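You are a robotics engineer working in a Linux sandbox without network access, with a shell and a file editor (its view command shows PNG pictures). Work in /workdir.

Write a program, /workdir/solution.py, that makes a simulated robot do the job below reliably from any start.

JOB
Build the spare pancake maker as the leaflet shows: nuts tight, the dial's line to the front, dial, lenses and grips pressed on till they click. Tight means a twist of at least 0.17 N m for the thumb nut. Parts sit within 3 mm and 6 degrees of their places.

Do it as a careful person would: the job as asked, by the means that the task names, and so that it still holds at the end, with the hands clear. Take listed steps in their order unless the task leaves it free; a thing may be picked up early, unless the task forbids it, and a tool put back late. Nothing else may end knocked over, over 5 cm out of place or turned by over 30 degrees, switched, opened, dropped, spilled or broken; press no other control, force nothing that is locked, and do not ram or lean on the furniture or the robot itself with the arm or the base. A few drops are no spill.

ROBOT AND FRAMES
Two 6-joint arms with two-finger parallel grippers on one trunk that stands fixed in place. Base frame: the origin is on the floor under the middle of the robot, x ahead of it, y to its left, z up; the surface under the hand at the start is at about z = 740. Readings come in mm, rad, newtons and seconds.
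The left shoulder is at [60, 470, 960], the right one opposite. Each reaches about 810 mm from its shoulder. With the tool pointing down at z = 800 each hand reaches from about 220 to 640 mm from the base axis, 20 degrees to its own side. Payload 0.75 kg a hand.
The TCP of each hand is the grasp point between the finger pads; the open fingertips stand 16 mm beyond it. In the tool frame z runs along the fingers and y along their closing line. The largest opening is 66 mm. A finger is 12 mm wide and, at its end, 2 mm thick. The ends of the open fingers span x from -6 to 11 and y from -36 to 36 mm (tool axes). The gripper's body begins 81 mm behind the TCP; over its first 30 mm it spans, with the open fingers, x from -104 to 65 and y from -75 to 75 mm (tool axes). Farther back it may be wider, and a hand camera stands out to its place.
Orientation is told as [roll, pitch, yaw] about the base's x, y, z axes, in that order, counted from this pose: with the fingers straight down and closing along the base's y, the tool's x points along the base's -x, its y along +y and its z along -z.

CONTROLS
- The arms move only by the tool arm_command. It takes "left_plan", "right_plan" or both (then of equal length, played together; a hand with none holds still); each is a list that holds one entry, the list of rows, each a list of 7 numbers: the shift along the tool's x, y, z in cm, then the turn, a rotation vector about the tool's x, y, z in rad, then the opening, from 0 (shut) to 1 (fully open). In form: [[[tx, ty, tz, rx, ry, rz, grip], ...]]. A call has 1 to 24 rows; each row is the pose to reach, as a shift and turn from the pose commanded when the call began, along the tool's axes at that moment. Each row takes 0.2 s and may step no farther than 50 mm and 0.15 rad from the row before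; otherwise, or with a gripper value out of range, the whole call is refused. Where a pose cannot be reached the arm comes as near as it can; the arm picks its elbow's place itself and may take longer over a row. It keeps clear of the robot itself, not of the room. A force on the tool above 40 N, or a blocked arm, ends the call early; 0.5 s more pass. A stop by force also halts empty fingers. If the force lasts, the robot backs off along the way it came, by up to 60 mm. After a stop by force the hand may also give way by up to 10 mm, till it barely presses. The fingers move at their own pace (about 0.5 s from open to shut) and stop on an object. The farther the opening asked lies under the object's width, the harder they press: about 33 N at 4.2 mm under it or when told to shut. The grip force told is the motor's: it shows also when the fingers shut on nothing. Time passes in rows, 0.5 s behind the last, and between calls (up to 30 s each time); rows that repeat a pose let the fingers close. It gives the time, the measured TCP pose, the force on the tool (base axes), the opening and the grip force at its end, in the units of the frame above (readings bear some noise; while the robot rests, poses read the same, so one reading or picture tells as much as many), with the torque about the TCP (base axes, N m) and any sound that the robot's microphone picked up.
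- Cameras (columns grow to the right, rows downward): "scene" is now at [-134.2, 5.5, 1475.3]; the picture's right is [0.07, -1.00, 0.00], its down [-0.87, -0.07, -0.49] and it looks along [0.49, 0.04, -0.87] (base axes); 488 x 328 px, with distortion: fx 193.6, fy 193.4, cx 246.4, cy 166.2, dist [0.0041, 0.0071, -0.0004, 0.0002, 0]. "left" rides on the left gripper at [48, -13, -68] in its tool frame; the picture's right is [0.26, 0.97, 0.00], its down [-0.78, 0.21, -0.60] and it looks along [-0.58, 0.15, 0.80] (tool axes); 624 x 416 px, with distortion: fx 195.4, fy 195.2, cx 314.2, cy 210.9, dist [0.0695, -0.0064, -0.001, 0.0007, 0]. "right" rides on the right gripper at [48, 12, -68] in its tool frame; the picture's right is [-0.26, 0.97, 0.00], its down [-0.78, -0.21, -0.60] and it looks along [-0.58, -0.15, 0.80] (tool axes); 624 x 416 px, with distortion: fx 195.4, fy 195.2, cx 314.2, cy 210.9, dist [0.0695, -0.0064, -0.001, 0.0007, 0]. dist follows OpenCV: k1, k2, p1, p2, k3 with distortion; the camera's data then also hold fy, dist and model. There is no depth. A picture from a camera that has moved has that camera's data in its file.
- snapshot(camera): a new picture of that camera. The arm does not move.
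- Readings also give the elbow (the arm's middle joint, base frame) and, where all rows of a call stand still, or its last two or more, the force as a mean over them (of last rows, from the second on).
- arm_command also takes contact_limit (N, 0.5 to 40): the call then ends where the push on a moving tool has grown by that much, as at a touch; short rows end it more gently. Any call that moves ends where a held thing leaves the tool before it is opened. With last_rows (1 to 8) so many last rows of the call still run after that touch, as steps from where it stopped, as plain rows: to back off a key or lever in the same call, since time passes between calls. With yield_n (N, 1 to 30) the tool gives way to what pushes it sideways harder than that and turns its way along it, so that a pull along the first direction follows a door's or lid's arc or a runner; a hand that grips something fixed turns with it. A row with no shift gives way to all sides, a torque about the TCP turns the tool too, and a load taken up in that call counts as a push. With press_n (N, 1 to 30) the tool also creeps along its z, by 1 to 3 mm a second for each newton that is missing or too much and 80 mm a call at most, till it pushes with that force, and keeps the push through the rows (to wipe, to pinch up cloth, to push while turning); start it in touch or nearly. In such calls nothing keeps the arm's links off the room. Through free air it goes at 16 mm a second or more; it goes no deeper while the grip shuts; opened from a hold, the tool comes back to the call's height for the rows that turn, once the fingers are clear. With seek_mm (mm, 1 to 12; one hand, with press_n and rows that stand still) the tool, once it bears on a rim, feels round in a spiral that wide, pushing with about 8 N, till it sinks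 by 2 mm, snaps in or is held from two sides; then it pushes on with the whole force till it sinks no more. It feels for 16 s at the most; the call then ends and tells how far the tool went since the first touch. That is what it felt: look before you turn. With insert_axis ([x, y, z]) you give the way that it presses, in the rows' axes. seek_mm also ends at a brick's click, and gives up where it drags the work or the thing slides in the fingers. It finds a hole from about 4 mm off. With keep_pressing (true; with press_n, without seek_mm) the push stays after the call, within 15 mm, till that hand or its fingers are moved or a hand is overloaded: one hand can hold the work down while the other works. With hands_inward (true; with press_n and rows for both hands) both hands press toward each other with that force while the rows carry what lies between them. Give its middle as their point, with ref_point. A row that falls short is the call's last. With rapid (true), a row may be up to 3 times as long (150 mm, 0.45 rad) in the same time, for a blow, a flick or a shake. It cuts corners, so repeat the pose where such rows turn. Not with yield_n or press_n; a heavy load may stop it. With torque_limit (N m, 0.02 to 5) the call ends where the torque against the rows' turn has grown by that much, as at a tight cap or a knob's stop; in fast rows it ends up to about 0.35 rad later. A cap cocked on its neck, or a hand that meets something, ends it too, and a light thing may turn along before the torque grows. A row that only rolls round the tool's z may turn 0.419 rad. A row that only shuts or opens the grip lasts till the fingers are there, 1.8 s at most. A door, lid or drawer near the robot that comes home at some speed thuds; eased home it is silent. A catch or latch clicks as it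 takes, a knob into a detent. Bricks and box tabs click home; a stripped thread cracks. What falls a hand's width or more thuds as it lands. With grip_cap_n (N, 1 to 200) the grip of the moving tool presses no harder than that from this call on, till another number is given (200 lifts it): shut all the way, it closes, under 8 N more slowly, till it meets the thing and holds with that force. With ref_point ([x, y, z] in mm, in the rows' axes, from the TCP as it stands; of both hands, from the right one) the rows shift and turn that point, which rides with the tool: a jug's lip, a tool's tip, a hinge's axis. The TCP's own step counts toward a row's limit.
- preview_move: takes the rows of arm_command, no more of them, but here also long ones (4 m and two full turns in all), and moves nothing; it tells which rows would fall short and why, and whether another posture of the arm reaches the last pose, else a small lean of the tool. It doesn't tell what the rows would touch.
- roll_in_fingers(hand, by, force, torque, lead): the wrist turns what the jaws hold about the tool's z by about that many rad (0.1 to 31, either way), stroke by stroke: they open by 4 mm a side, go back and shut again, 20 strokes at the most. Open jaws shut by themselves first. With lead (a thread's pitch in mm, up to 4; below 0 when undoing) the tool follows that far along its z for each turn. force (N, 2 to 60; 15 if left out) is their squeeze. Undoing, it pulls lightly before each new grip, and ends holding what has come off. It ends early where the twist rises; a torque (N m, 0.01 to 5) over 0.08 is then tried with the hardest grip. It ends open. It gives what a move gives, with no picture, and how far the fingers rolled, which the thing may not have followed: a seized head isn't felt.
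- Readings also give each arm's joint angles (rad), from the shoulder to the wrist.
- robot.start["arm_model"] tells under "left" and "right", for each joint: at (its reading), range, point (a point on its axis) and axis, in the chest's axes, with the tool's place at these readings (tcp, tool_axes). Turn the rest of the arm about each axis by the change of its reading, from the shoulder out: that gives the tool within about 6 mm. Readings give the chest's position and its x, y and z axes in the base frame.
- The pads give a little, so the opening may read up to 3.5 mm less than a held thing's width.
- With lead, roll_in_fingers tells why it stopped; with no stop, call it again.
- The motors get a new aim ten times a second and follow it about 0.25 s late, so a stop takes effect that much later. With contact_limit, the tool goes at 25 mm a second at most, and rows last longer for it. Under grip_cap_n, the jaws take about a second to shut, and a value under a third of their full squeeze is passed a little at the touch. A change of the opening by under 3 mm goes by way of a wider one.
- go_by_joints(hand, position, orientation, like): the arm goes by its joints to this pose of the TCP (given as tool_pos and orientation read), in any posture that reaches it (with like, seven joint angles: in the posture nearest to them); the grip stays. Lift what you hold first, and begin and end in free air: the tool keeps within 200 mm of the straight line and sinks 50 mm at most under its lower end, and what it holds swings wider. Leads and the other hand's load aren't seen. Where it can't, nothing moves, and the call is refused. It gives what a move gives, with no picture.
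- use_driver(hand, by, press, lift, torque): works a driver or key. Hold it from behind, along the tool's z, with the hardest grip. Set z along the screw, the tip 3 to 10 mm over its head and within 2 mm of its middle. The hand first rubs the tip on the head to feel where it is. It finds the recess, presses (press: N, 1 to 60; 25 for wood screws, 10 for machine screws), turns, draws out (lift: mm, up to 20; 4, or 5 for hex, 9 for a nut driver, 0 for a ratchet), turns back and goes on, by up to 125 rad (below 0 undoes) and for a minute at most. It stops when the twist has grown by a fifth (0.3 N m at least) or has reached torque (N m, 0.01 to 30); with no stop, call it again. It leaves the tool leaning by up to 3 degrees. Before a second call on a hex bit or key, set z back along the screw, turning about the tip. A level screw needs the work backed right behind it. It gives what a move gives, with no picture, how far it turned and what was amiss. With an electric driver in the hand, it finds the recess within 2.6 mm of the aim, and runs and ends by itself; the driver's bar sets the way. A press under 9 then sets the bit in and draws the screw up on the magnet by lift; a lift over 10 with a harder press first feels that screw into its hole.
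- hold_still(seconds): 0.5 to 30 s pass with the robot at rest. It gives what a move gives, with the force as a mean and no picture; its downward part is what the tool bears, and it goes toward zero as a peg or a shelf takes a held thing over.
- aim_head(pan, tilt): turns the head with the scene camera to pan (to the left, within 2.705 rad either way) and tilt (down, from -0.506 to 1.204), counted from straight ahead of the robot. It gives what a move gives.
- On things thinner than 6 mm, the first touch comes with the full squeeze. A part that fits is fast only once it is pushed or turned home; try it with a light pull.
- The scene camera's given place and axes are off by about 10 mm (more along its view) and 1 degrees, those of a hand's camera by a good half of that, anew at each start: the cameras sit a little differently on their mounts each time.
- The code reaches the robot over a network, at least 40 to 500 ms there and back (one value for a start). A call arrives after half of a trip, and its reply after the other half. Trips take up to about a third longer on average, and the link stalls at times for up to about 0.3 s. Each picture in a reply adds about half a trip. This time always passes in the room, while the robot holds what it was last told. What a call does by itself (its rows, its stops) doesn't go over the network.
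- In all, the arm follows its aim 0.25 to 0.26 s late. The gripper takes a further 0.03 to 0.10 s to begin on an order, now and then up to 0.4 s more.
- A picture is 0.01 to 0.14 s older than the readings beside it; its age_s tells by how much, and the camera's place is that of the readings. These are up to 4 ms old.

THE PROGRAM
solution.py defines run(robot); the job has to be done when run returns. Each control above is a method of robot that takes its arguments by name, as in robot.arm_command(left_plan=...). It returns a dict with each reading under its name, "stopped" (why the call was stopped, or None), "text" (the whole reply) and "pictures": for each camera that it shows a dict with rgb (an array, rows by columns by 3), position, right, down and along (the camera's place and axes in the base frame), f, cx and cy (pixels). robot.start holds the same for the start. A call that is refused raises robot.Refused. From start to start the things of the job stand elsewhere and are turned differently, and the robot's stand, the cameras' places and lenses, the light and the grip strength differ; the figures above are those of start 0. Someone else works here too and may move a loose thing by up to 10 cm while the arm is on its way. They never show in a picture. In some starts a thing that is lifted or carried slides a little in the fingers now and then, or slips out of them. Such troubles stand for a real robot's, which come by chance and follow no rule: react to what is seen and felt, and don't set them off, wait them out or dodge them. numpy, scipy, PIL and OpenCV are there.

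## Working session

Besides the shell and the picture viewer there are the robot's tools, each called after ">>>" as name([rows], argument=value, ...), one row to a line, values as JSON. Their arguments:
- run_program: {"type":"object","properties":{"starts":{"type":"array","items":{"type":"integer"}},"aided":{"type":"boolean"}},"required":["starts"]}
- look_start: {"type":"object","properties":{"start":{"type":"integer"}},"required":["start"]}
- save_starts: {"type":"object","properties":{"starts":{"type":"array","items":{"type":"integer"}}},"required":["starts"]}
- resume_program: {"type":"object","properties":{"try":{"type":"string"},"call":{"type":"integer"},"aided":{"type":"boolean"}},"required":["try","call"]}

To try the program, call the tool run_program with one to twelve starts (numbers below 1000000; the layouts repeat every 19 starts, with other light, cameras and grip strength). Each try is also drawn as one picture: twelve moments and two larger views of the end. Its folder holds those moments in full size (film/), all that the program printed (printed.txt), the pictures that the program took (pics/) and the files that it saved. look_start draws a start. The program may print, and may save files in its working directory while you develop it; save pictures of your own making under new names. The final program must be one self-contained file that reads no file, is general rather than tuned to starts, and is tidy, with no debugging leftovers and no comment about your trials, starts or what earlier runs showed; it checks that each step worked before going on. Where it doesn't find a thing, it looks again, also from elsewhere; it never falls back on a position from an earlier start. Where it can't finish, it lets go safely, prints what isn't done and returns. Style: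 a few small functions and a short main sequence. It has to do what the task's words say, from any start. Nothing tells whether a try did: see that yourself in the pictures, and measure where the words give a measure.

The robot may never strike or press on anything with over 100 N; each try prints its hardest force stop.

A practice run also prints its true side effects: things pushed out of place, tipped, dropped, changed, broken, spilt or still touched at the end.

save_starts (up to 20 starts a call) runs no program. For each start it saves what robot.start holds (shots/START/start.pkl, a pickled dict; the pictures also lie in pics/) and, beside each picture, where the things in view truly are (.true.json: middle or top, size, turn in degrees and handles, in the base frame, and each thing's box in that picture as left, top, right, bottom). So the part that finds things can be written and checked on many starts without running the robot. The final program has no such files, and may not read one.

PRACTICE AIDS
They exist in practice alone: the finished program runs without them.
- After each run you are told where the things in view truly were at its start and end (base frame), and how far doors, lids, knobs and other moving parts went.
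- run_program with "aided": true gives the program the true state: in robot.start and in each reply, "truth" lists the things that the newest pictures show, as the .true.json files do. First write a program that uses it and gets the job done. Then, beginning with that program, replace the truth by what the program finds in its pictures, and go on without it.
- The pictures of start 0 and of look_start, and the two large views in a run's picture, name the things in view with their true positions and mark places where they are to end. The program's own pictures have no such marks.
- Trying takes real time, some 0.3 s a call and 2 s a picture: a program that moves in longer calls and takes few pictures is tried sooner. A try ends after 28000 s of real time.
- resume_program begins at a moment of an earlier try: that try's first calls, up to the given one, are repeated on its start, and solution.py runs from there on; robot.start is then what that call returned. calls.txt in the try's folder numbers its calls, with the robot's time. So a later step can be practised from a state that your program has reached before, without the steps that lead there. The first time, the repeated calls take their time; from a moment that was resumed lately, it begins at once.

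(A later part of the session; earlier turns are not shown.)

```bash
cd /workdir; cat src/g_hand.py
```

```text
# ---------------------------------------------------------------- a hand with its camera, and the parts that it sees

WOBBLE = np.array([1.8, 1.8, 1.0, 0.005, 0.005, 0.002])
SHOVE = np.array([1.0, 1.0, 0.0, 0.0, 0.0, 0.012])
PINCH = np.array([0.0, 0.0, 10.0])


@dataclass(eq=False)
class Part:
    """A part whose place is known relative to its carrier: the table (None), a hand or the housing.
    Its home is where it was last picked up, and its step is the one that has built it in."""
    kind: str
    place: Estimate
    carrier: object = None
    home: np.ndarray = None
    step: object = None
    turned: float = 0.0
    tight: bool = False
    lost: bool = False

    def frame(self):
        return self.carrier.frame() @ self.place.value if self.carrier else self.place.value

    def estimates(self):
        return [self.place] + (self.carrier.estimates() if self.carrier else [])


class Holder:
    """One hand, or both together, moving in terms of true poses."""
    hands, held = (), None

    def move(self, *legs, learn=True):
        """Goes along legs, each a list of postures and a pace, and comes to rest."""
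        legs = [(np.reshape(postures, (-1, len(self.hands), 6)), pace) for postures, pace in legs]
        play({hand: hand.course([(postures[:, k], pace) for postures, pace in legs]) for k, hand in enumerate(self.hands)})
        for hand, wanted in zip(self.hands, legs[-1][0][-1]) if learn else ():
            hand.learn_sag(wanted)

    def straight(self, start, end):
        """Postures along the straight line between two poses."""
        way = step_between(start, end)
        count = int(norm(way[:3]) / 25 + norm(way[3:]) / 0.2) + 2
        return [self.posture(frame) for frame in between(start, end, count)[1:]]

    def rise(self, height, pace=0.3):
        self.move((self.straight(self.frame(), shifted(self.frame(), UP * height)), pace))
        for hand in self.hands:
            if not hand.aim_known:
                hand.jump(hand.aim)

    def relax(self):
        """Stops pushing."""
        play({hand: [([hand.balanced(hand.joints)], 0.3)] for hand in self.hands})

    def set_opening(self, width):
        for hand in self.hands:
            hand.grip = float(np.clip(width / FULL_OPENING, 0, 1))
        play({hand: dwell(hand.aim, 4) for hand in self.hands})

    def miss(self, tool, point):
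        """How far a point of the tool, and its heading, are from where they would be at that pose."""
        here = self.frame()
        return np.r_[carry(tool, point) - carry(here, point), turn_vector(tool[:3, :3] @ here[:3, :3].T)]

    def settle(self, tool, point=PINCH, within=1.0, tries=4):
        """Steps to a pose till the point is within so many mm."""
        lever = max(radius_of(self.held.kind) if self.held else 0, 40)
        for _ in range(tries):
            miss = self.miss(tool, point)
            if norm(miss[:2]) < within and abs(miss[2]) < max(within, 1) and norm(miss[3:] * (40, 40, lever)) < max(within, 1):
                break
            self.move(([self.toward(tool, point)], 0.35))

    def tap(self, tool, point, depth):
        """Goes down through a pose and that much farther."""
        self.move(([self.toward(tool, point, depth)], 0.15), learn=False)

    def look(self):
        for hand in self.hands:
            hand.take_picture()


class Hand(Arm, Holder):
    """An arm that knows how wrong its readings are."""
    creep, slide_at = np.array([0.3, 0.05, 0.4, 0.002, 0.008, 0.005]), pose(PINCH)

    def __init__(self, robot, side, belief):
        super().__init__(robot, side)
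        self.hands, self.belief, self.looked_from, self.view, self.cast = [self], belief, self.joints, None, None
        self.mishaps = []
        mount = inverse(tool_pose(side, self.joints)) @ View(robot.start["pictures"][side]).told
        self.offsets = belief.add(np.zeros(6), [0.04] * 6)
        self.stand = belief.add(np.eye(4), (3, 2, 2, 0, 0, 0))
        self.wobble = belief.add(np.zeros(6), WOBBLE)
        self.mount = belief.add(mount, (4, 4, 7, 0.007, 0.007, 0.007))

    def frame(self, joints=None):
        joints = self.joints if joints is None else joints
        return nudged(self.stand.value @ tool_pose(self.side, joints + self.offsets.value), self.wobble.value)

    def camera(self):
        return self.frame() @ self.mount.value

    def estimates(self):
        return [self.offsets, self.stand, self.wobble]

    def posture(self, tools):
        bare = inverse(self.stand.value) @ tools @ inverse(nudged(np.eye(4), self.wobble.value))
        return joint_angles(self.side, bare) - self.offsets.value

    def slide(self):
        """How far the held part may slide at once. One that is held off its middle tips too."""
        x, y = np.abs(self.held.place.value[:2, 3])
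        return np.array([0.5, 0.1, 3.0, 0.004 + 0.0005 * y, 0.012 + 0.001 * x, 0.05])

    def way_to(self, tool):
        return [self.frame(joints) for joints in np.linspace(self.joints, self.posture(tool), 10)]

    def toward(self, tool, point, depth=0.0):
        """The posture for a pose nearby. Small errors of the sticky waist and elbow are made up for by the wrist.
        The depth beyond the pose is left to the shoulder alone, so that the tool passes the pose exactly."""
        change = self.posture(tool) - self.joints
        slopes = jacobian(self.side, self.joints + self.offsets.value, point)
        if np.abs(change).max() < 0.04:
            change[[0, 2]] *= np.abs(change[[0, 2]]) > (0.004, 0.007)
            free = [1, 3, 4, 5]
            left = self.miss(tool, point) - slopes[:, [0, 2]] @ change[[0, 2]]
            change[free] = np.linalg.solve(slopes[np.ix_([0, 1, 2, 5], free)], left[[0, 1, 2, 5]])
        change[1] -= depth / slopes[2, 1]
        return self.joints + change

    def take_picture(self):
        self.view = View(self.robot.snapshot(camera=self.side)["pictures"][self.side])
        self.view.hidden = finger_mask(self.view, self.mount.value, self.opening)
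        keep = 0.98 * math.exp(-norm(self.joints - self.looked_from) / 0.5)
        self.belief.blur(self.wobble, WOBBLE * math.sqrt(1 - keep ** 2), keep)
        self.wobble.value, self.looked_from = self.wobble.value * keep, self.joints


class Pair(Holder):
    """Both hands on one part. Their frame lies midway between the pinches, with x from one to the other."""
    creep, slide_at = np.array([0.3, 0.3, 0.4, 0.008, 0.002, 0.002]), np.eye(4)

    def __init__(self, hands):
        self.hands, self.ups = hands, [hand.frame()[2, :3] for hand in hands]
        self.tools = [inverse(self.frame()) @ hand.frame() for hand in hands]

    def frame(self):
        frames = [hand.frame() for hand in self.hands]
        first, second = (carry(frame, PINCH) for frame in frames)
        along = unit(second - first)
        across = unit(np.cross(sum(frame[:3, :3] @ up for frame, up in zip(frames, self.ups)), along))
        return pose((first + second) / 2, np.c_[along, across, np.cross(along, across)])

    def estimates(self):
        return [estimate for hand in self.hands for estimate in hand.estimates()]

    def posture(self, frame):
        return [hand.posture(frame @ tool) for hand, tool in zip(self.hands, self.tools)]

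    def slide(self):
        return np.array([1.25, 1.25, 1.5, 0.05, 0.0125, 0.0125])

    def way_to(self, frame):
        return between(self.frame(), frame, 10)

    def toward(self, frame, point, depth=0.0):
        return [hand.toward(frame @ tool, PINCH, depth) for hand, tool in zip(self.hands, self.tools)]


class Bench:
    """Both hands and all the parts."""

    def __init__(self, robot):
        self.robot, self.belief, self.parts, self.table_edges, self.attempts = robot, Belief(), [], None, Counter()
        self.hands = [Hand(robot, side, self.belief) for side in SHOULDERS]

    def add(self, kind, frame, sigmas):
        self.parts.append(Part(kind, self.belief.add(frame, sigmas)))
        return self.parts[-1]

    def forget(self, part):
        for other in [other for other in self.parts if other.carrier is part]:
            self.forget(other)
        self.parts.remove(part)
        self.belief.forget(part.place)

    def spin(self, part, angle):
        """Takes a part to be turned by that angle from how it was thought to be."""
        part.place.value = part.place.value @ upright(0, 0, 0, angle)
        self.belief.scale(part.place, adjoint(upright(0, 0, 0, -angle)))
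        self.belief.blur(part.place, (0.5, 0.5, 0, 0, 0, 0.1))

    def inside_table(self, points):
        return -(points[..., :2] @ self.table_edges[:, :2].T + self.table_edges[:, 2]).max(-1)

    def named(self, kind):
        return next(part for part in self.parts if part.kind == kind)

    def loose(self, kind):
        return [part for part in self.parts if part.kind == kind and not part.step]

    def built_in(self, step):
        return next((part for part in self.parts if part.step is step), None)

    def hand_over(self, part, carrier, frame, sigmas):
        """From now on the part, which is at that pose, moves with the carrier."""
        part.carrier, part.place.value = carrier, inverse(carrier.frame()) @ frame if carrier else frame
        self.belief.blur(part.place, sigmas, 0)

    def build_in(self, part, step):
        part.step, part.lost = step, False
        self.hand_over(part, part.carrier, part.carrier.frame() @ step.seat, (0.7, 0.7, 0.3, 0.003, 0.003, 0.015))
        for hand in self.hands:
            hand.mishaps.clear()

    def leave_rest(self, part):
        """The rest that a part has lain on stays where it is."""
        for rest in [rest for rest in self.parts if rest.carrier is part]:
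            self.hand_over(rest, None, rest.frame(), SHOVE)

    def loosen(self, part, scale):
        """Allows for a part's having been shoved on what it stands on."""
        self.belief.blur(part.place, SHOVE * scale)

    def predict(self, hand, part):
        return self.belief.predict(lambda: inverse(hand.camera()) @ part.frame(),
                                   {hand.mount, *hand.estimates(), *part.estimates()})

    def match(self, hand, part, tries=3, doubt=0):
        """Matches a part, with all that is built into it, to the hand's last picture."""
        prediction, built_in = self.predict(hand, part), [other for other in self.parts if other.step and other.carrier is part]
        solids = MODELS[part.kind] + [Placed(solid, other.place.value) for other in built_in for solid in MODELS[other.kind]]
        others = [(MODELS[other.kind], inverse(hand.camera()) @ other.frame()) for other in self.parts
                  if other not in (part, *built_in) and norm(other.frame()[:2, 3] - part.frame()[:2, 3]) < 200]
        return prediction, fit(hand.view, solids, prediction[0], prediction[2] + doubt, others, tries)

    def see(self, hand, part, tries=3, surprise=math.inf, least=0.5):
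        """Learns from a match of at least that quality. Returns whether there was one."""
        prediction, found = self.match(hand, part, tries)
        step = step_between(prediction[0], found.frame)
        if found.quality < least or step @ np.linalg.solve(prediction[2], step) > surprise:
            return False
        self.belief.learn(prediction, found)
        part.lost = False
        return True

    def track(self, holder, part):
        """Sees a part, allowing more and more for its having moved."""
        for scale, surprise in ((0, 25), (2, math.inf), (6, math.inf)):
            self.loosen(part, scale)
            if any([self.see(hand, part, 4, surprise) for hand in holder.hands]):
                return
        part.lost = True
        raise Trouble(f"the {part.kind} is not where it was")

    def see_held(self, holder):
        """Sees how the held part sits. It is taken to have slid in the fingers only if that matches clearly better."""
        part = holder.held
        axes = adjoint(inverse(part.place.value) @ holder.slide_at)
        self.belief.blur(part.place, holder.creep, axes=axes)
        steady, slid = (np.mean([self.match(hand, part, 4, doubt)[1].quality for hand in holder.hands])
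                        for doubt in (0, axes * holder.slide() ** 2 @ axes.T))
        if slid > steady + 0.035:
            self.belief.blur(part.place, holder.slide(), axes=axes)
        for hand in holder.hands:
            self.see(hand, part, 4, least=0.42)

    def see_fingers(self, hand):
        """Learns how the camera sits on the hand from the open fingers in its last picture."""
        hand.view.hidden[:] = False
        prediction = self.belief.predict(lambda: inverse(hand.mount.value), [hand.mount])
        found = fit(hand.view, MODELS["fingers"], prediction[0], prediction[2], tries=6)
        found.information /= 4
        self.belief.learn(prediction, found)
        hand.view.hidden = finger_mask(hand.view, hand.mount.value, hand.opening)
```

```bash
cd /workdir; cat src/k_moves.py
```

```text
# ---------------------------------------------------------------- taking, carrying and setting down

def lowest_point(holder, frame):
    """How low the fingers and what they hold would reach at a pose."""
    points = [carry(inverse(holder.frame()) @ hand.frame(), hand_points(FULL_OPENING)) for hand in holder.hands]
    if holder.held:
        points.append(carry(holder.held.place.value, relief(holder.held.kind)[::7] * (1, 1, 0)))
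    return carry(frame, np.vstack(points))[:, 2].min()


def make_room(bench, holder, tool):
    for other in bench.hands:
        same_side = other.frame()[1, 3] * tool[1, 3] > 0
        if other not in holder.hands and other.grip and abs(other.frame()[1, 3]) < 380 + 0.5 * abs(tool[1, 3]) * same_side:
            park(other)


def travel(bench, holder, tool):
    """Goes up, across over all the parts, and down to the pose."""
    make_room(bench, holder, tool)
    cruise = max([part.frame()[2, 3] + height_of(part.kind) for part in bench.parts if part is not holder.held] + [TABLE]) + 18
    way = [shifted(frame, UP * max(cruise - lowest_point(holder, frame), 0)) for frame in holder.way_to(tool)]
    if not all(hand.aim_known for hand in holder.hands):
        holder.rise(way[0][2, 3] - holder.frame()[2, 3])
    pace = 0.4 if len(holder.hands) == 2 else 0.7 if holder.held else 1.0
    holder.move((holder.straight(holder.frame(), way[0]), pace / 2), ([holder.posture(frame) for frame in way[1:]], pace),
                (holder.straight(way[-1], tool), pace / 2))


def parking(hand):
    return hand_pose(hand.side, SHOULDERS[hand.side] + (300, 0, -20), 0)


def park(hand):
    """Takes the hand out of the other one's way."""
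    hand.rise(max(TABLE + 130 - hand.frame()[2, 3], 0), 0.6)
    hand.move(([hand.posture(parking(hand))], 1.0))


def overlook(bench, hand, part, anew=False):
    """Goes to where the hand's camera shows a whole part; if anew, from another side than now."""
    back = pose((20, 0, -60 - radius_of(part.kind)))
    tools = np.array([hand_pose(hand.side, part.frame()[:3, 3], yaw, lean) @ back
                      for yaw in np.arange(16) * math.pi / 8 for lean in (0, 0.2, 0.4)])
    costs = strain(bench, tools)[bench.hands.index(hand)] + (2 if anew else -0.5) * tools[:, :3, 0] @ hand.frame()[:3, 0]
    hand.grip, tool = 1.0, tools[costs.argmin()]
    travel(bench, hand, shifted(tool, UP * max(TABLE + 95 - tool[2, 3], 0)))


def look_at(bench, hand, part):
    """Sees a part and what it stands on."""
    hand.look()
    if part.carrier:
        bench.track(hand, part.carrier)
    if part.step:
        bench.see(hand, part, 2, 25)
    else:
        bench.track(hand, part)


def reach_round(bench, plan):
    """Brings the open fingers round a part, looking twice on the way down."""
    hand, part, hold = plan.hand, plan.part, HOLDS[plan.part.kind]
    planned, clear = part.frame(), min(height_of(part.kind) - hold.height, 16) + 6

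    def over(height):
        return shifted(part.frame() @ plan.grasp, UP * height)
    if part.kind == "element" and not under(bench, part):
        overlook(bench, hand, part)
        look_at(bench, hand, part)
        orient(bench, Sight(hand), part)
    hand.grip = min((hold.width + 16) / FULL_OPENING, 1.0)
    travel(bench, hand, over(clear + 40))
    look_at(bench, hand, part)
    if not part.carrier and radius_of(part.kind) < 75:
        orient(bench, Sight(hand), part)
    if norm(step_between(planned, part.frame()) * (1, 1, 1, 0, 0, 40)) > 15:
        part.lost = not part.carrier and radius_of(part.kind) > 75
        raise Trouble(f"the {part.kind} has been moved")
    hand.settle(over(clear + 6), within=2.0)
    look_at(bench, hand, part)
    hand.settle(over(clear + 4), within=2.5)
    hand.move((hand.straight(hand.frame(), over(0)), 0.25))
    hand.settle(over(0), within=1.0)


def has_hold(holder, part):
    return all(-4.5 < hand.opening - HOLDS[part.kind].width < 2 and hand.opening > 0.5 for hand in holder.hands)


def grasp(bench, plan):
    """Closes the hand on a part. A small one is drawn to the middle between the fingers."""
    hand, part = plan.hand, plan.part
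    reach_round(bench, plan)
    hand.shut()
    if not has_hold(hand, part):
        part.lost = not part.carrier
        raise Trouble(f"the fingers missed the {part.kind}")
    bench.belief.blur(part.place, (0.5, 0.5, 0, 0, 0, 0.01))
    if part.kind not in FOOTPRINTS:
        aside = carry(inverse(hand.frame()) @ part.frame() @ plan.grasp, PINCH)[1]
        part.place.value = part.place.value @ inverse(part.frame()) @ shifted(part.frame(), -aside * hand.frame()[:3, 1])


def check_hold(bench, holder):
    if not has_hold(holder, holder.held):
        raise Trouble(f"the {holder.held.kind} has slipped")
    bench.see_held(holder)


def pick(bench, *plans):
    """Lifts a part with one hand or with both, and sees how it sits in the fingers."""
    part = plans[0].part
    for plan in plans:
        grasp(bench, plan)
    bench.leave_rest(part)
    if not part.carrier:
        part.home = part.frame()
    holder = plans[0].hand if len(plans) == 1 else Pair([plan.hand for plan in plans])
    bench.hand_over(part, holder, part.frame(), (0.6, 0.6, 0.5, 0.008, 0.008, 0.025 if len(plans) == 1 else 0.005))
    holder.held = part
    for hand in holder.hands:
        hand.weight, hand.weight_at = HOLDS[part.kind].weight / len(plans), PINCH
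    holder.rise(30, 0.25)
    holder.look()
    check_hold(bench, holder)
    return holder


def let_go(holder, width):
    holder.held = None
    for hand in holder.hands:
        hand.weight = 0.0
    holder.relax()
    holder.set_opening(width + 8)
    holder.rise(40)


def holding(hand, frame):
    """The tool pose that brings the held part to a pose, and the point of the tool that the part stands on."""
    return frame @ inverse(hand.held.place.value), hand.held.place.value[:3, 3]


def put_down(bench, holder, goal):
    """Stands the held part on a flat place."""
    part = holder.held
    travel(bench, holder, holding(holder, shifted(goal, UP * 25))[0])
    holder.look()
    bench.see_held(holder)
    holder.settle(*holding(holder, shifted(goal, UP * 4)), within=3)
    holder.tap(*holding(holder, goal), 3)
    part.home = upright(*part.frame()[:2, 3], goal[2, 3], yaw_of(part.frame()))
    bench.hand_over(part, under(bench, part), part.home, (1, 1, 0.2, 0.002, 0.002, 0.04))
    let_go(holder, HOLDS[part.kind].width)
    holder.look()
    bench.track(holder, part)


def relay(bench, plan):
    if plan.cost > 4 * HARD:
        raise Trouble(f"the {plan.part.kind} is out of reach")
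    pick(bench, plan)
    put_down(bench, plan.hand, plan.goal)


def drag(bench, plan):
    """Slides a big part over the table along the plan's way."""
    hand, part = plan.hand, plan.part
    grasp(bench, plan)
    with contextlib.suppress(Halt):
        for frame in [*plan.goal[1:], plan.goal[-1]]:
            hand.bias_doubt += 0.01 ** 2
            hand.move((hand.straight(hand.frame(), frame @ plan.grasp), 0.15))
    frame = hand.frame() @ inverse(plan.grasp)
    bench.hand_over(part, None, upright(*frame[:2, 3], TABLE, yaw_of(frame)), (1.5, 1.5, 0.2, 0.001, 0.001, 0))
    bench.belief.blur(part.place, (0, 0, 0, 0, 0, 0.1), axes=adjoint(pose(carry(plan.grasp, PINCH))))
    hand.bias[:] = 0
    let_go(hand, HOLDS[part.kind].width)
    hand.look()
    bench.track(hand, part)


# ---------------------------------------------------------------- fitting a part

NUDGES = [(0, 0), (0, 0), (1.1, 0), (-1.1, 0), (0, 1.1), (0, -1.1), (2, 0), (-2, 0), (1.2, 1.4), (-1.2, -1.4),
          (1.2, -1.4), (-1.2, 1.4)]


def seat_frame(bench, step, seat):
    """Where a seat is now; it goes with the part that it is on."""
    base = bench.named(step.base)
    return base.frame() @ (inverse(base.step.seat) @ seat if base.step else seat)


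def check_view(bench, holder, step):
    """Looks at the housing, at the part that the step builds on, and at the held part."""
    holder.look()
    if holder.held:
        check_hold(bench, holder)
    bench.loosen(bench.named("housing"), 0.3)
    bench.track(holder, bench.named("housing"))
    if step.base != "housing":
        bench.see(holder.hands[0], bench.named(step.base), 2, 25)


def lower(bench, hand, step, seat):
    """Lowers the held part through its gates. Where it catches, it is lifted and tried a little to one side."""
    def at(height, nudge=(0, 0)):
        ahead = unit(hand.hands[0].camera()[:3, 2] * (1, 1, 0))
        return holding(hand, shifted(seat_frame(bench, step, seat), UP * height + nudge[0] * ahead
                                     + nudge[1] * np.cross(UP, ahead)))

    def height():
        return -hand.miss(*at(0))[2]

    def passes(gate, nudge, depth):
        hand.tap(*at(gate, nudge), depth)
        return height() < gate - 2.4
    travel(bench, hand, at(step.gates[0] + 25)[0])
    check_view(bench, hand, step)
    for gate in step.gates:
        for nudge in NUDGES:
            hand.settle(*at(gate + 3), within=1.0)
            check_view(bench, hand, step)
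            hand.settle(*at(gate + 2.5, nudge), within=0.8, tries=2)
            if passes(gate, nudge, 4.5) or passes(gate, nudge, 8):
                break
        else:
            raise Trouble(f"the {step.kind} does not go in")
    while height() > 3:
        before = height()
        hand.move(([hand.toward(*at(max(before - 7, -1)))], 0.15), learn=False)
        if height() > before - 1.5:
            break
    if step.finish == "lay":
        check_view(bench, hand, step)
        hand.settle(*at(0.5), within=0.8)


def press_home(hand, step):
    """Presses the held part onto its seat; one that clicks, ever harder till it does."""
    if len(hand.hands) == 2:
        return hand.tap(hand.frame(), PINCH, 3)
    hand.weight, point = 0.0, hand.held.place.value[:3, 3]
    for force in {"click": (4, 8, 12, 17, 23), "lay": ()}.get(step.finish, (3,)):
        hand.press(force, point)
        if "snap" in hand.heard:
            return
    if step.finish == "click":
        raise Trouble(f"the {step.kind} did not click")


def sits(bench, holder, part, step):
    """Whether a part that was let go is seen in its seat. In doubt it is looked at again from elsewhere."""
    loose_fit, hand = step.finish == "lay", holder.hands[0]
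    for look in range(loose_fit, 3):
        if look:
            overlook(bench, hand, part, look == 2)
        viewer = hand if look else holder
        try:
            check_view(bench, viewer, step)
        except Trouble:
            continue
        part.lost = not any([bench.see(one, part, 4, least=0.42) for one in viewer.hands])
        miss = step_between(seat_frame(bench, step, step.seat), part.frame())
        if not part.lost and norm(miss[:2]) < (2.0 if loose_fit else 2.6) and miss[2] < 2.6 and norm(miss[3:]) < 0.09:
            return True
        bench.belief.blur(part.place, (1, 1, 1.5, 0.02, 0.02, 0.04))
    return False


def fit_part(bench, plans, step):
    """Takes a part to its seat and checks that it is there. A click is proof of that."""
    holder, part, seat = pick(bench, *plans), plans[0].part, plans[0].goal
    holder.heard = ""
    lower(bench, holder, step, seat)
    press_home(holder, step)
    bench.hand_over(part, bench.named("housing"), part.frame() @ inverse(seat) @ step.seat, (0.8, 0.8, 1.0, 0.02, 0.02, 0.02))
    if step.finish == "click":
        bench.build_in(part, step)
    let_go(holder, HOLDS[part.kind].width)
    if not part.step:
        if not sits(bench, holder, part, step):
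            raise Trouble(f"the {part.kind} does not sit right")
        bench.build_in(part, step)
        bench.see(holder.hands[0], part, 2, 25)


# ---------------------------------------------------------------- screwing a nut down

STROKE, PITCH, THREAD, LIGHT_GRIP = 2.9, 1.0, 6.0, 14
SEATED, TIGHT = 0.15, 0.25


def wind_back(bench, hand, nut):
    """Winds the open hand back and centres it on the nut. Returns the twist that the wrist's own friction takes."""
    hand.relax()
    hand.set_opening(42)
    hand.roll(-STROKE - hand.aim[5])
    idle = -hand.twist
    bench.loosen(nut.carrier, 2)
    look_at(bench, hand, nut)
    over = nut.frame()[:3, 3] + UP * (HOLDS["nut"].height + 1.5) + PINCH
    hand.settle(hand_pose(hand.side, over, yaw_of(hand.frame()) + math.pi))
    return idle


def stroke(hand, nut):
    """Turns the nut on; near the thread's end slowly and with the full grip. Returns whether it has met a twist there."""
    running = (nut.turned + 2 * STROKE) / (2 * math.pi) * PITCH < THREAD - 0.6
    hand.shut(LIGHT_GRIP if running else 200)
    if not has_hold(hand, nut):
        raise Trouble("the fingers missed the nut")
    start = hand.joints[5]
    with contextlib.suppress(Halt):
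        hand.roll(STROKE - hand.aim[5], 2.9 if running else 0.45, torque_limit=SEATED)
    nut.turned += hand.joints[5] - start
    nut.place.value[2, 3] = nut.step.seat[2, 3] - min(nut.turned / (2 * math.pi) * PITCH, THREAD)
    return not running and hand.joints[5] < STROKE - 0.1


def tighten(hand, twist):
    """Turns on in small steps. Returns whether two readings running have reached that twist."""
    last = 0.0
    for _ in range(min(14, int((HIGHEST[5] + 0.07 - hand.aim[5]) / 0.02))):
        hand.roll(0.02)
        if (last + hand.twist) / 2 > twist:
            return True
        last = hand.twist
    return False


def screw_down(bench, nut):
    """Turns a nut down its stud till it is tight."""
    plan = screw_plan(bench, nut)
    hand, idle = plan.hand, []
    reach_round(bench, plan)
    while not nut.tight:
        if len(idle) > 12:
            raise Trouble("the nut does not come tight")
        idle.append(wind_back(bench, hand, nut))
        nut.tight = stroke(hand, nut) and tighten(hand, np.mean(idle) + TIGHT)
    let_go(hand, HOLDS["nut"].width + 8)
    bench.loosen(nut.carrier, 2)
    look_at(bench, hand, nut)
```

```bash
cd /workdir; cat src/i_plan.py
```

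```text
# ---------------------------------------------------------------- the leaflet, and how each part is held

@dataclass(eq=False)
class Step:
    """A part goes to a seat in the housing's frame. It may catch at the gates, which are heights over the seat."""
    kind: str
    seat: np.ndarray
    gates: tuple
    base: str = "housing"
    finish: str = "rest"


LEAFLET = [
    Step("fuse", upright(FUSE, PANEL, 10), (4.8,)),
    Step("thermostat", upright(0, PANEL, 10), (4.8,)),
    Step("cover", upright(0, PANEL, 10), (14, 4.8)),
    Step("green lens", upright(LAMP, PANEL, 38), (8,), "cover", "click"),
    Step("red lens", upright(-LAMP, PANEL, 38), (8,), "cover", "click"),
    Step("dial", upright(0, PANEL, 39), (11,), "thermostat", "click"),
    Step("shield", upright(0, 0, 10), (20.5,)),
    *[Step("insulator", upright(*at, 12.7), (18,)) for at in PINS],
    Step("element", upright(0, 0, 30.6), (9,), finish="lay"),
    Step("plate", upright(0, 0, 42), (15,)),
    *[Step("nut", upright(*at, 53), (4,), finish="screw") for at in STUDS],
    *[Step("grip", upright(*at, 47), (26,), "plate", "click") for at in PEGS],
]


@dataclass
class Hold:
    """The part's width between the fingers, the height of the pinch, the spots as (x, y, degrees of the closing line),
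    how many turns of the part look alike, how far the hand may well lean, and the part's weight in N."""
    width: float
    height: float
    spots: list
    symmetry: int
    lean: float = 0.5
    weight: float = 0.0


ALL_ROUND = [(0, 0, degrees) for degrees in range(0, 180, 15)]
HOLDS = {
    "housing": Hold(4.5, 32, [(*polar(93, degrees), degrees) for degrees in (*range(-60, 21, 20), *range(70, 201, 26))], 1),
    "fuse": Hold(14, 13.5, [(0, 0, 0)], 2),
    "thermostat": Hold(34, 15.5, [(0, 0, 0)], 1),
    "cover": Hold(54, 24, [(43 * s, 0, 90) for s in SIDES], 1),
    "green lens": Hold(16, 10.5, ALL_ROUND, 24),
    "red lens": Hold(16, 10.5, ALL_ROUND, 24),
    "dial": Hold(28, 11, ALL_ROUND, 1),
    "shield": Hold(26, 14, ALL_ROUND, 3),
    "insulator": Hold(34, 11.5, ALL_ROUND, 24),
    "element": Hold(7.8, 4, [(*polar(58, degrees), degrees) for degrees in (5, 30, 150, 175)], 1),
    "plate": Hold(12, 17, [(*at, degrees) for at in PEGS for _, _, degrees in ALL_ROUND], 2, lean=0.65, weight=4.1),
    "nut": Hold(24, 13, ALL_ROUND, 24),
    "grip": Hold(26, 18, ALL_ROUND, 24),
}


# ---------------------------------------------------------------- choosing grasps and places

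HARD = 9.0
HAND_CORNERS = np.array([(x, y, -81) for x in (-104, 65) for y in (-75, 75)] + [(0, y, 16) for y in (-36, 36)])
BODY_CORNER = np.array([190, 830])


@functools.cache
def relief(kind):
    """Points on a part as it looks from above."""
    eye = 1e5 * UP
    spots = np.array([(x, y, 0) for x in np.arange(-130, 131, 2.0) for y in np.arange(-160, 131, 2.0)])
    depth = first_hit([(MODELS[kind], np.eye(4))], eye, spots - eye)[0]
    return eye + (spots - eye)[np.isfinite(depth)] * depth[np.isfinite(depth), None]


@functools.cache
def height_of(kind):
    return relief(kind)[:, 2].max()


@functools.cache
def radius_of(kind):
    return norm(relief(kind)[:, :2]).max()


def surfaces(parts):
    return np.vstack([carry(part.frame(), relief(part.kind)) for part in parts])


def under(bench, part):
    """The biggest of the bigger parts that cover the place of a part, if any."""
    for big in sorted(bench.parts, key=lambda big: -radius_of(big.kind)):
        if radius_of(big.kind) > radius_of(part.kind) and norm(surfaces([big])[:, :2] - part.frame()[:2, 3]).min() < 5:
            return big


@functools.cache
def hand_points(opening):
    """Points on the outside of the fingers and under the gripper's body and camera."""
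    finger = [(x + along * (16 - z) / 50, out * (2 + 0.36 * (16 - z)), z)
              for z in (16, 12, 8, 3, -3, -10, -20, -34, -50, -65)
              for x, along, out in ((-5, -18, 0.3), (1, -2, 1), (7, 10, 1), (7, 10, 0))]
    body = [(x, y, -81) for x in np.linspace(-104, 65, 9) for y in np.linspace(-75, 75, 8)]
    camera = [(x, y, -62) for x in (45, 70) for y in (-30, 0, 30)]
    return np.vstack([on_finger(finger, side, opening) for side in SIDES] + [body, camera])


@functools.cache
def grasps(kind):
    """The tool poses, in the part's frame, at which it can be held."""
    hold = HOLDS[kind]
    return np.array([pose((x, y, hold.height), about_z(math.radians(degrees + flip)) @ about_y(lean) @ DOWN) @ pose(-PINCH)
                     for (x, y, degrees), flip, lean in itertools.product(hold.spots, (-90, 90), np.arange(-7, 8) * 0.12)])


def turns(count):
    return np.array([upright(0, 0, 0, 2 * math.pi * k / count) for k in range(count)])


def strain(bench, tools):
    """For both hands, the cost of working at tool poses: near the robot's own body or the joints' limits, leaning,
    seeing from aslant, or just where something has gone wrong before."""
    clearance = (carry_all(tools, HAND_CORNERS)[..., [0, 2]] - BODY_CORNER).max(-1).min(-1)
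    common, costs = (np.maximum(20 - clearance, 0) / 8) ** 2 + 3 * np.arccos(np.clip(-tools[..., 2, 2], -1, 1)), []
    for hand in bench.hands:
        joints = hand.posture(tools)
        slack = np.maximum(np.minimum(joints - LOWEST, HIGHEST - joints) - 0.05, 1e-9)
        sight = (tools[..., 2, :3] * hand.mount.value[:3, 2]).sum(-1)
        bad_luck = sum(np.exp(-(((tools - mishap)[..., :2, :] / (0.5, 0.5, 0.3, 30)) ** 2).sum((-1, -2))) for mishap in hand.mishaps)
        costs.append(common + (0.06 / slack).sum(-1) + (1 + sight) + 1.5 * bad_luck)
    return np.array(costs)


def awkwardness(bench, tools, hold, spare, things):
    """The strain, and the cost of leaning too far and of coming close to the points of other things."""
    costs = strain(bench, tools)
    usable, opening = costs.min(0) < 2 * HARD, min(hold.width + spare, FULL_OPENING)
    points = carry_all(tools[usable], hand_points(opening))
    gaps = np.minimum(cKDTree(things).query(points, distance_upper_bound=12)[0], points[..., 2] - TABLE + 6)
    costs[:, usable] += 6 / np.maximum(gaps.min(1, initial=12) - 1, 1e-9) - 0.5
    return np.where(usable, costs + HARD * (-tools[:, 2, 2] < math.cos(hold.lean + 0.03)), np.inf)


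def pick_costs(bench, part):
    """Hands x grasps."""
    others = [other for other in bench.parts if other is not part]
    return awkwardness(bench, part.frame() @ grasps(part.kind), HOLDS[part.kind], 14, surfaces(others))


def seat_costs(bench, step, site):
    """Hands x grasps x turns of the seat, with the housing at that site and built up to that step."""
    hold, earlier = HOLDS[step.kind], LEAFLET[:LEAFLET.index(step)]
    things = [carry(site @ done.seat, relief(done.kind)) for done in earlier] + [carry(site, relief("housing"))]
    things += [surfaces([part]) for part in bench.parts if part.kind in ("rest", "plate", "shield") and not part.carrier
               and part.kind != step.kind]
    tools = site @ step.seat @ turns(hold.symmetry) @ grasps(step.kind)[:, None]
    distinct, index = np.unique(tools.reshape(-1, 4, 4).round(3) + 0.0, axis=0, return_inverse=True)
    return awkwardness(bench, distinct, hold, 6, np.vstack(things))[:, index.reshape(tools.shape[:2])]


@dataclass
class Plan:
    """A hand takes a part to a goal. First the blockers must leave the area, which is given as discs (x, y, radius)."""
    cost: float
    part: Part
    hand: Hand
    grasp: np.ndarray
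    goal: np.ndarray
    blockers: tuple = ()
    area: np.ndarray = None


def best_plan(bench, part, goals, costs):
    """The cheapest entry of the costs, which are hands x grasps x goals."""
    hand, grasp, goal = np.unravel_index(costs.argmin(), costs.shape)
    return Plan(costs.min(), part, bench.hands[hand], grasps(part.kind)[grasp], goals[goal])


def direct_plan(bench, part, step, onward):
    """The best way to take a part straight to its seat, given the costs there. The goal is in the housing's frame."""
    return best_plan(bench, part, step.seat @ turns(HOLDS[part.kind].symmetry), pick_costs(bench, part)[..., None] + onward)


def screw_plan(bench, nut):
    """The best way to hold a nut for turning it, which is from straight above."""
    costs = np.where(grasps("nut")[:, 2, 2] < -0.999, pick_costs(bench, nut), np.inf)
    return best_plan(bench, nut, [None], costs[..., None])


def pair_plans(bench, part, step, start, costs):
    """The best way to carry the hot plate by both pegs from a pose to its seat, given the costs at both ends
    (hands x grasps x turns of the seat): a plan for each hand. Each camera should have a lug in view."""
    holds, goals, options = grasps(part.kind), step.seat @ turns(2), []
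    ends = np.sign(holds[:, 0, 3])
    lugs = (holds[:, :3, 0] * (ends[:, None] * (*STUDS[1], 0) - holds[:, :3, 3])).sum(1)
    costs = costs + 1.5 * ((lugs < 15) | (lugs > 58))[:, None]
    for goal in range(2):
        useful = costs[..., goal].min(0) < 4 * HARD
        way = pose(50 * UP) @ between(start, bench.named("housing").frame() @ goals[goal], 10)[1:-1, None] @ holds[useful]
        costs[:, useful, goal] += strain(bench, way).max(1) / 4
    for end, goal in itertools.product(SIDES, range(2)):
        allowed = [(np.arange(2) == hand)[:, None] & (ends == end * side) for hand, side in enumerate(SIDES)]
        options.append([best_plan(bench, part, goals[goal:], np.where(own, costs[..., goal], np.inf)[..., None])
                        for own in allowed])
    return min(options, key=lambda plans: sum(plan.cost for plan in plans))


def movable(part):
    return radius_of(part.kind) < 65 and not part.step


def set_down_spots(bench, part, keep_clear):
    """Places where a part could stand: on the table, and on the hot plate once that is in."""
    grid = np.array([(x, y, TABLE) for x in range(240, 620, 25) for y in range(-500, 501, 25)], float)
    margin, plate = radius_of(part.kind), bench.named("plate")
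    room = cKDTree(surfaces([other for other in bench.parts if not movable(other) and other is not part])[:, :2]).query(grid[:, :2])[0]
    for disc in keep_clear:
        room = np.minimum(room, norm(grid[:, :2] - disc[:2]) - disc[2])
    spots = grid[(room > margin + 35) & (bench.inside_table(grid) > margin + 15)]
    on_plate = carry(plate.frame(), [(x, y, 5) for x in range(-50, 51, 25) for y in range(-50, 51, 25) if abs(x * y) < 2000])
    return np.vstack([spots, on_plate]) if plate.step else spots


def relay_plan(bench, part, onward, keep_clear=()):
    """The best way to set a part down somewhere else, given the costs (hands x grasps) of going on from there.
    Small parts may have to make room for it, unless it is itself making room."""
    spots, reach = set_down_spots(bench, part, keep_clear), radius_of(part.kind)
    if not len(spots):
        raise Trouble(f"there is no room to set the {part.kind} down")
    others = [other for other in bench.parts if movable(other) and other is not part]
    blocked = np.array([[norm(other.frame()[:2, 3] - spot[:2]) < reach + radius_of(other.kind) + 35 for other in others]
                        for spot in spots], bool)
    taking, plans = pick_costs(bench, part)[..., None], []
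    for spot, blockers in zip(spots, blocked):
        goals = pose(spot) @ turns(8)
        there = strain(bench, goals @ grasps(part.kind)[:, None])
        later = np.minimum((there + onward[..., None]).min((0, 1)), (1 if len(keep_clear) else 4) * HARD)
        trouble = norm(spot - part.frame()[:3, 3]) / 300 + blockers.sum() * (1e3 if len(keep_clear) else 3)
        plans.append(best_plan(bench, part, goals, taking + there + later + trouble))
        plans[-1].blockers, plans[-1].area = list(itertools.compress(others, blockers)), [(*spot[:2], reach)]
    return min(plans, key=lambda plan: plan.cost)


# ---------------------------------------------------------------- dragging the big parts to where the arms reach them

FOOTPRINTS = {
    "housing": np.array([(0, 0, 96), *[(x, y, 25) for x in (-35, 0, 35) for y in (-100, -137)], *[(*at, 15) for at in STUDS]]),
    "plate": np.array([(0, 0, 96), *[(*at, 20) for at in PEGS], *[(*at, 15) for at in STUDS]]),
}
FRICTION_SPREADS = {"housing": (-20j, 85), "plate": (0j, 80)}


def pivots(kind):
    return np.unique(np.array(HOLDS[kind].spots) * (1, 1, 0), axis=0)


def covered(kind, frames):
    """The discs (x, y, radius) that a part covers at many poses."""
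    centres = carry_all(frames, FOOTPRINTS[kind] * (1, 1, 0))[..., :2]
    return np.concatenate([centres, 0 * centres[..., :1] + FOOTPRINTS[kind][:, 2:]], -1)


def trails(bench, part, pivot):
    """The ways (ways x stages of poses) in which a part trails over the table when dragged by the pivot along arcs."""
    first, (centre, spread) = complex(*carry(part.frame(), pivot)[:2]), FRICTION_SPREADS[part.kind]
    ends, bulges = np.array(list(itertools.product([complex(x, y) - first for x in range(220, 620, 20)
                                                    for y in range(-380, 381, 20)], (-0.5j, 0, 0.5j)))).T
    shares, lever = np.linspace(0, 1, 9), centre - complex(*pivot[:2])
    paths = first + ends[:, None] * shares * (1 + bulges[:, None] * (1 - shares))
    yaws = np.full(paths.shape, yaw_of(part.frame()))
    for k, shift in enumerate(np.diff(paths).T):
        yaws[:, k + 1] = yaws[:, k] - (shift * np.conj(lever * np.exp(1j * yaws[:, k]))).imag / (abs(lever) ** 2 + spread ** 2)
    ways = np.tile(upright(0, 0), (*paths.shape, 1, 1))
    ways[..., :3, :3] = Rotation.from_rotvec(yaws.reshape(-1, 1) * UP).as_matrix().reshape(*paths.shape, 3, 3)
    ways[..., 0, 3], ways[..., 1, 3] = paths.real, paths.imag
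    ways = ways @ pose(-pivot)
    discs = covered(part.kind, ways[:, ::4])
    margins = (bench.inside_table(discs) - discs[..., 2]).min(2)
    return ways[margins.min(1) >= np.minimum(margins[:, 0], -5)]


def in_the_way(outline, discs):
    """For each way: whether it comes nearer to a part's outline than is safe, and than it is now."""
    gaps = (outline.query(discs[..., :2])[0] - discs[..., 2]).min(-1)
    return gaps.min(-1) < np.minimum(20, gaps[..., 0] - 3)


def stretch_costs(frames, points, easy=45):
    """Hands x frames x points: how hard it is to reach points of many frames."""
    places = carry_all(frames, points)[..., :2]
    distance = norm(places - np.array(list(SHOULDERS.values()))[:, None, None, :2])
    return (np.maximum(distance - 530, 0) / easy) ** 2 + (np.maximum(280 - places[..., 0], 0) / 25) ** 2


def pair_costs(frames):
    """How hard it is to hold the hot plate by both pegs, at many poses."""
    left, right = stretch_costs(frames, pivots("plate"), 60)
    return (left + right[:, ::-1]).min(1)


def pickup_costs(bench, sites):
    """How hard it is at best to lift the hot plate from beside the housing, with the housing at each of the sites."""
    plate = bench.named("plate")
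    ends = np.vstack([trails(bench, plate, pivot)[:, -1] for pivot in pivots("plate")] + [[plate.frame()]])
    costs = pair_costs(ends) + 9 * np.maximum(-ends[:, 1, 3] * np.sign(plate.frame()[1, 3]), 0)
    ends, costs = ends[costs < 12][::3], costs[costs < 12][::3]
    room = np.ones((len(sites), len(ends)), bool)
    for own, other in itertools.product(covered("housing", sites).swapaxes(0, 1), covered("plate", ends).swapaxes(0, 1)[:3]):
        room &= cdist(own[:, :2], other[:, :2]) > own[0, 2] + other[0, 2] + 25
    return np.where(room, costs, 20).min(1)


def site_costs(bench, steps, sites):
    """How hard the remaining steps would be with the housing at each of the sites."""
    total = pair_costs(sites) + pickup_costs(bench, sites)
    for step in [step for step in steps if step.kind != "plate"]:
        spots = carry(step.seat, pivots(step.kind))
        fetching = stretch_costs(np.array([part.frame() for part in bench.loose(step.kind)]), np.zeros((1, 3))).min((1, 2))
        handing_over = (fetching > max(fetching.min(), 6)) * (2 if step.kind in ("nut", "grip") else 6)
        total += (stretch_costs(sites, spots).min(-1) + handing_over[:, None]).min(0)
        if step.finish == "screw":
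            total += stretch_costs(sites, spots, 20).min((0, 2))
    return total


def drag_plan(bench, part, end_costs, closer_cost=lambda end: 0):
    """The best way to drag a part, given rough costs of ending at many poses and a closer one for a single pose.
    The plan's goal is the whole way."""
    options = [(pivot, way) for pivot in pivots(part.kind) for way in trails(bench, part, pivot)]
    ways, taking, plans = np.array([way for _, way in options]), pick_costs(bench, part), []
    costs = end_costs(ways[:, -1]) + norm(np.diff(ways[..., :2, :], axis=1) * (400, 0, 0, 1)).sum((1, 2)) / 200
    order = np.argsort(costs)[:3000]
    others = [other for other in bench.parts if other is not part and not other.step]
    blocked = np.array([in_the_way(cKDTree(surfaces([other])[:, :2]), covered(part.kind, ways[order])) for other in others])
    costs = costs[order] + [1.5 if movable(other) else 1e3 for other in others] @ blocked
    for k in np.argsort(costs)[:600]:
        pivot, way = options[order[k]]
        there = norm(grasps(part.kind)[:, :2, 3] - pivot[:2]) < 15
        holding = np.full(taking.shape, np.inf)
        holding[:, there] = taking[:, there] + strain(bench, way[1:, None] @ grasps(part.kind)[there]).max(1)
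        plans.append(best_plan(bench, part, [way], holding[..., None] / 2 + costs[k] + closer_cost(way[-1])))
        plans[-1].blockers = list(itertools.compress(others, blocked[:, k]))
        plans[-1].area = covered(part.kind, way).reshape(-1, 3)
    return min(plans, key=lambda plan: plan.cost)


def plate_drag_plan(bench, plate, step, onward):
    """The best way to drag the hot plate to where both hands can take it to its seat."""
    def carrying(start):
        costs = strain(bench, start @ grasps(plate.kind))[..., None] + onward
        return min(max(plan.cost for plan in pair_plans(bench, plate, step, start, costs)), 2 * HARD) ** 2 / 4
    return drag_plan(bench, plate, lambda ends: 2 * pair_costs(ends), carrying)
```

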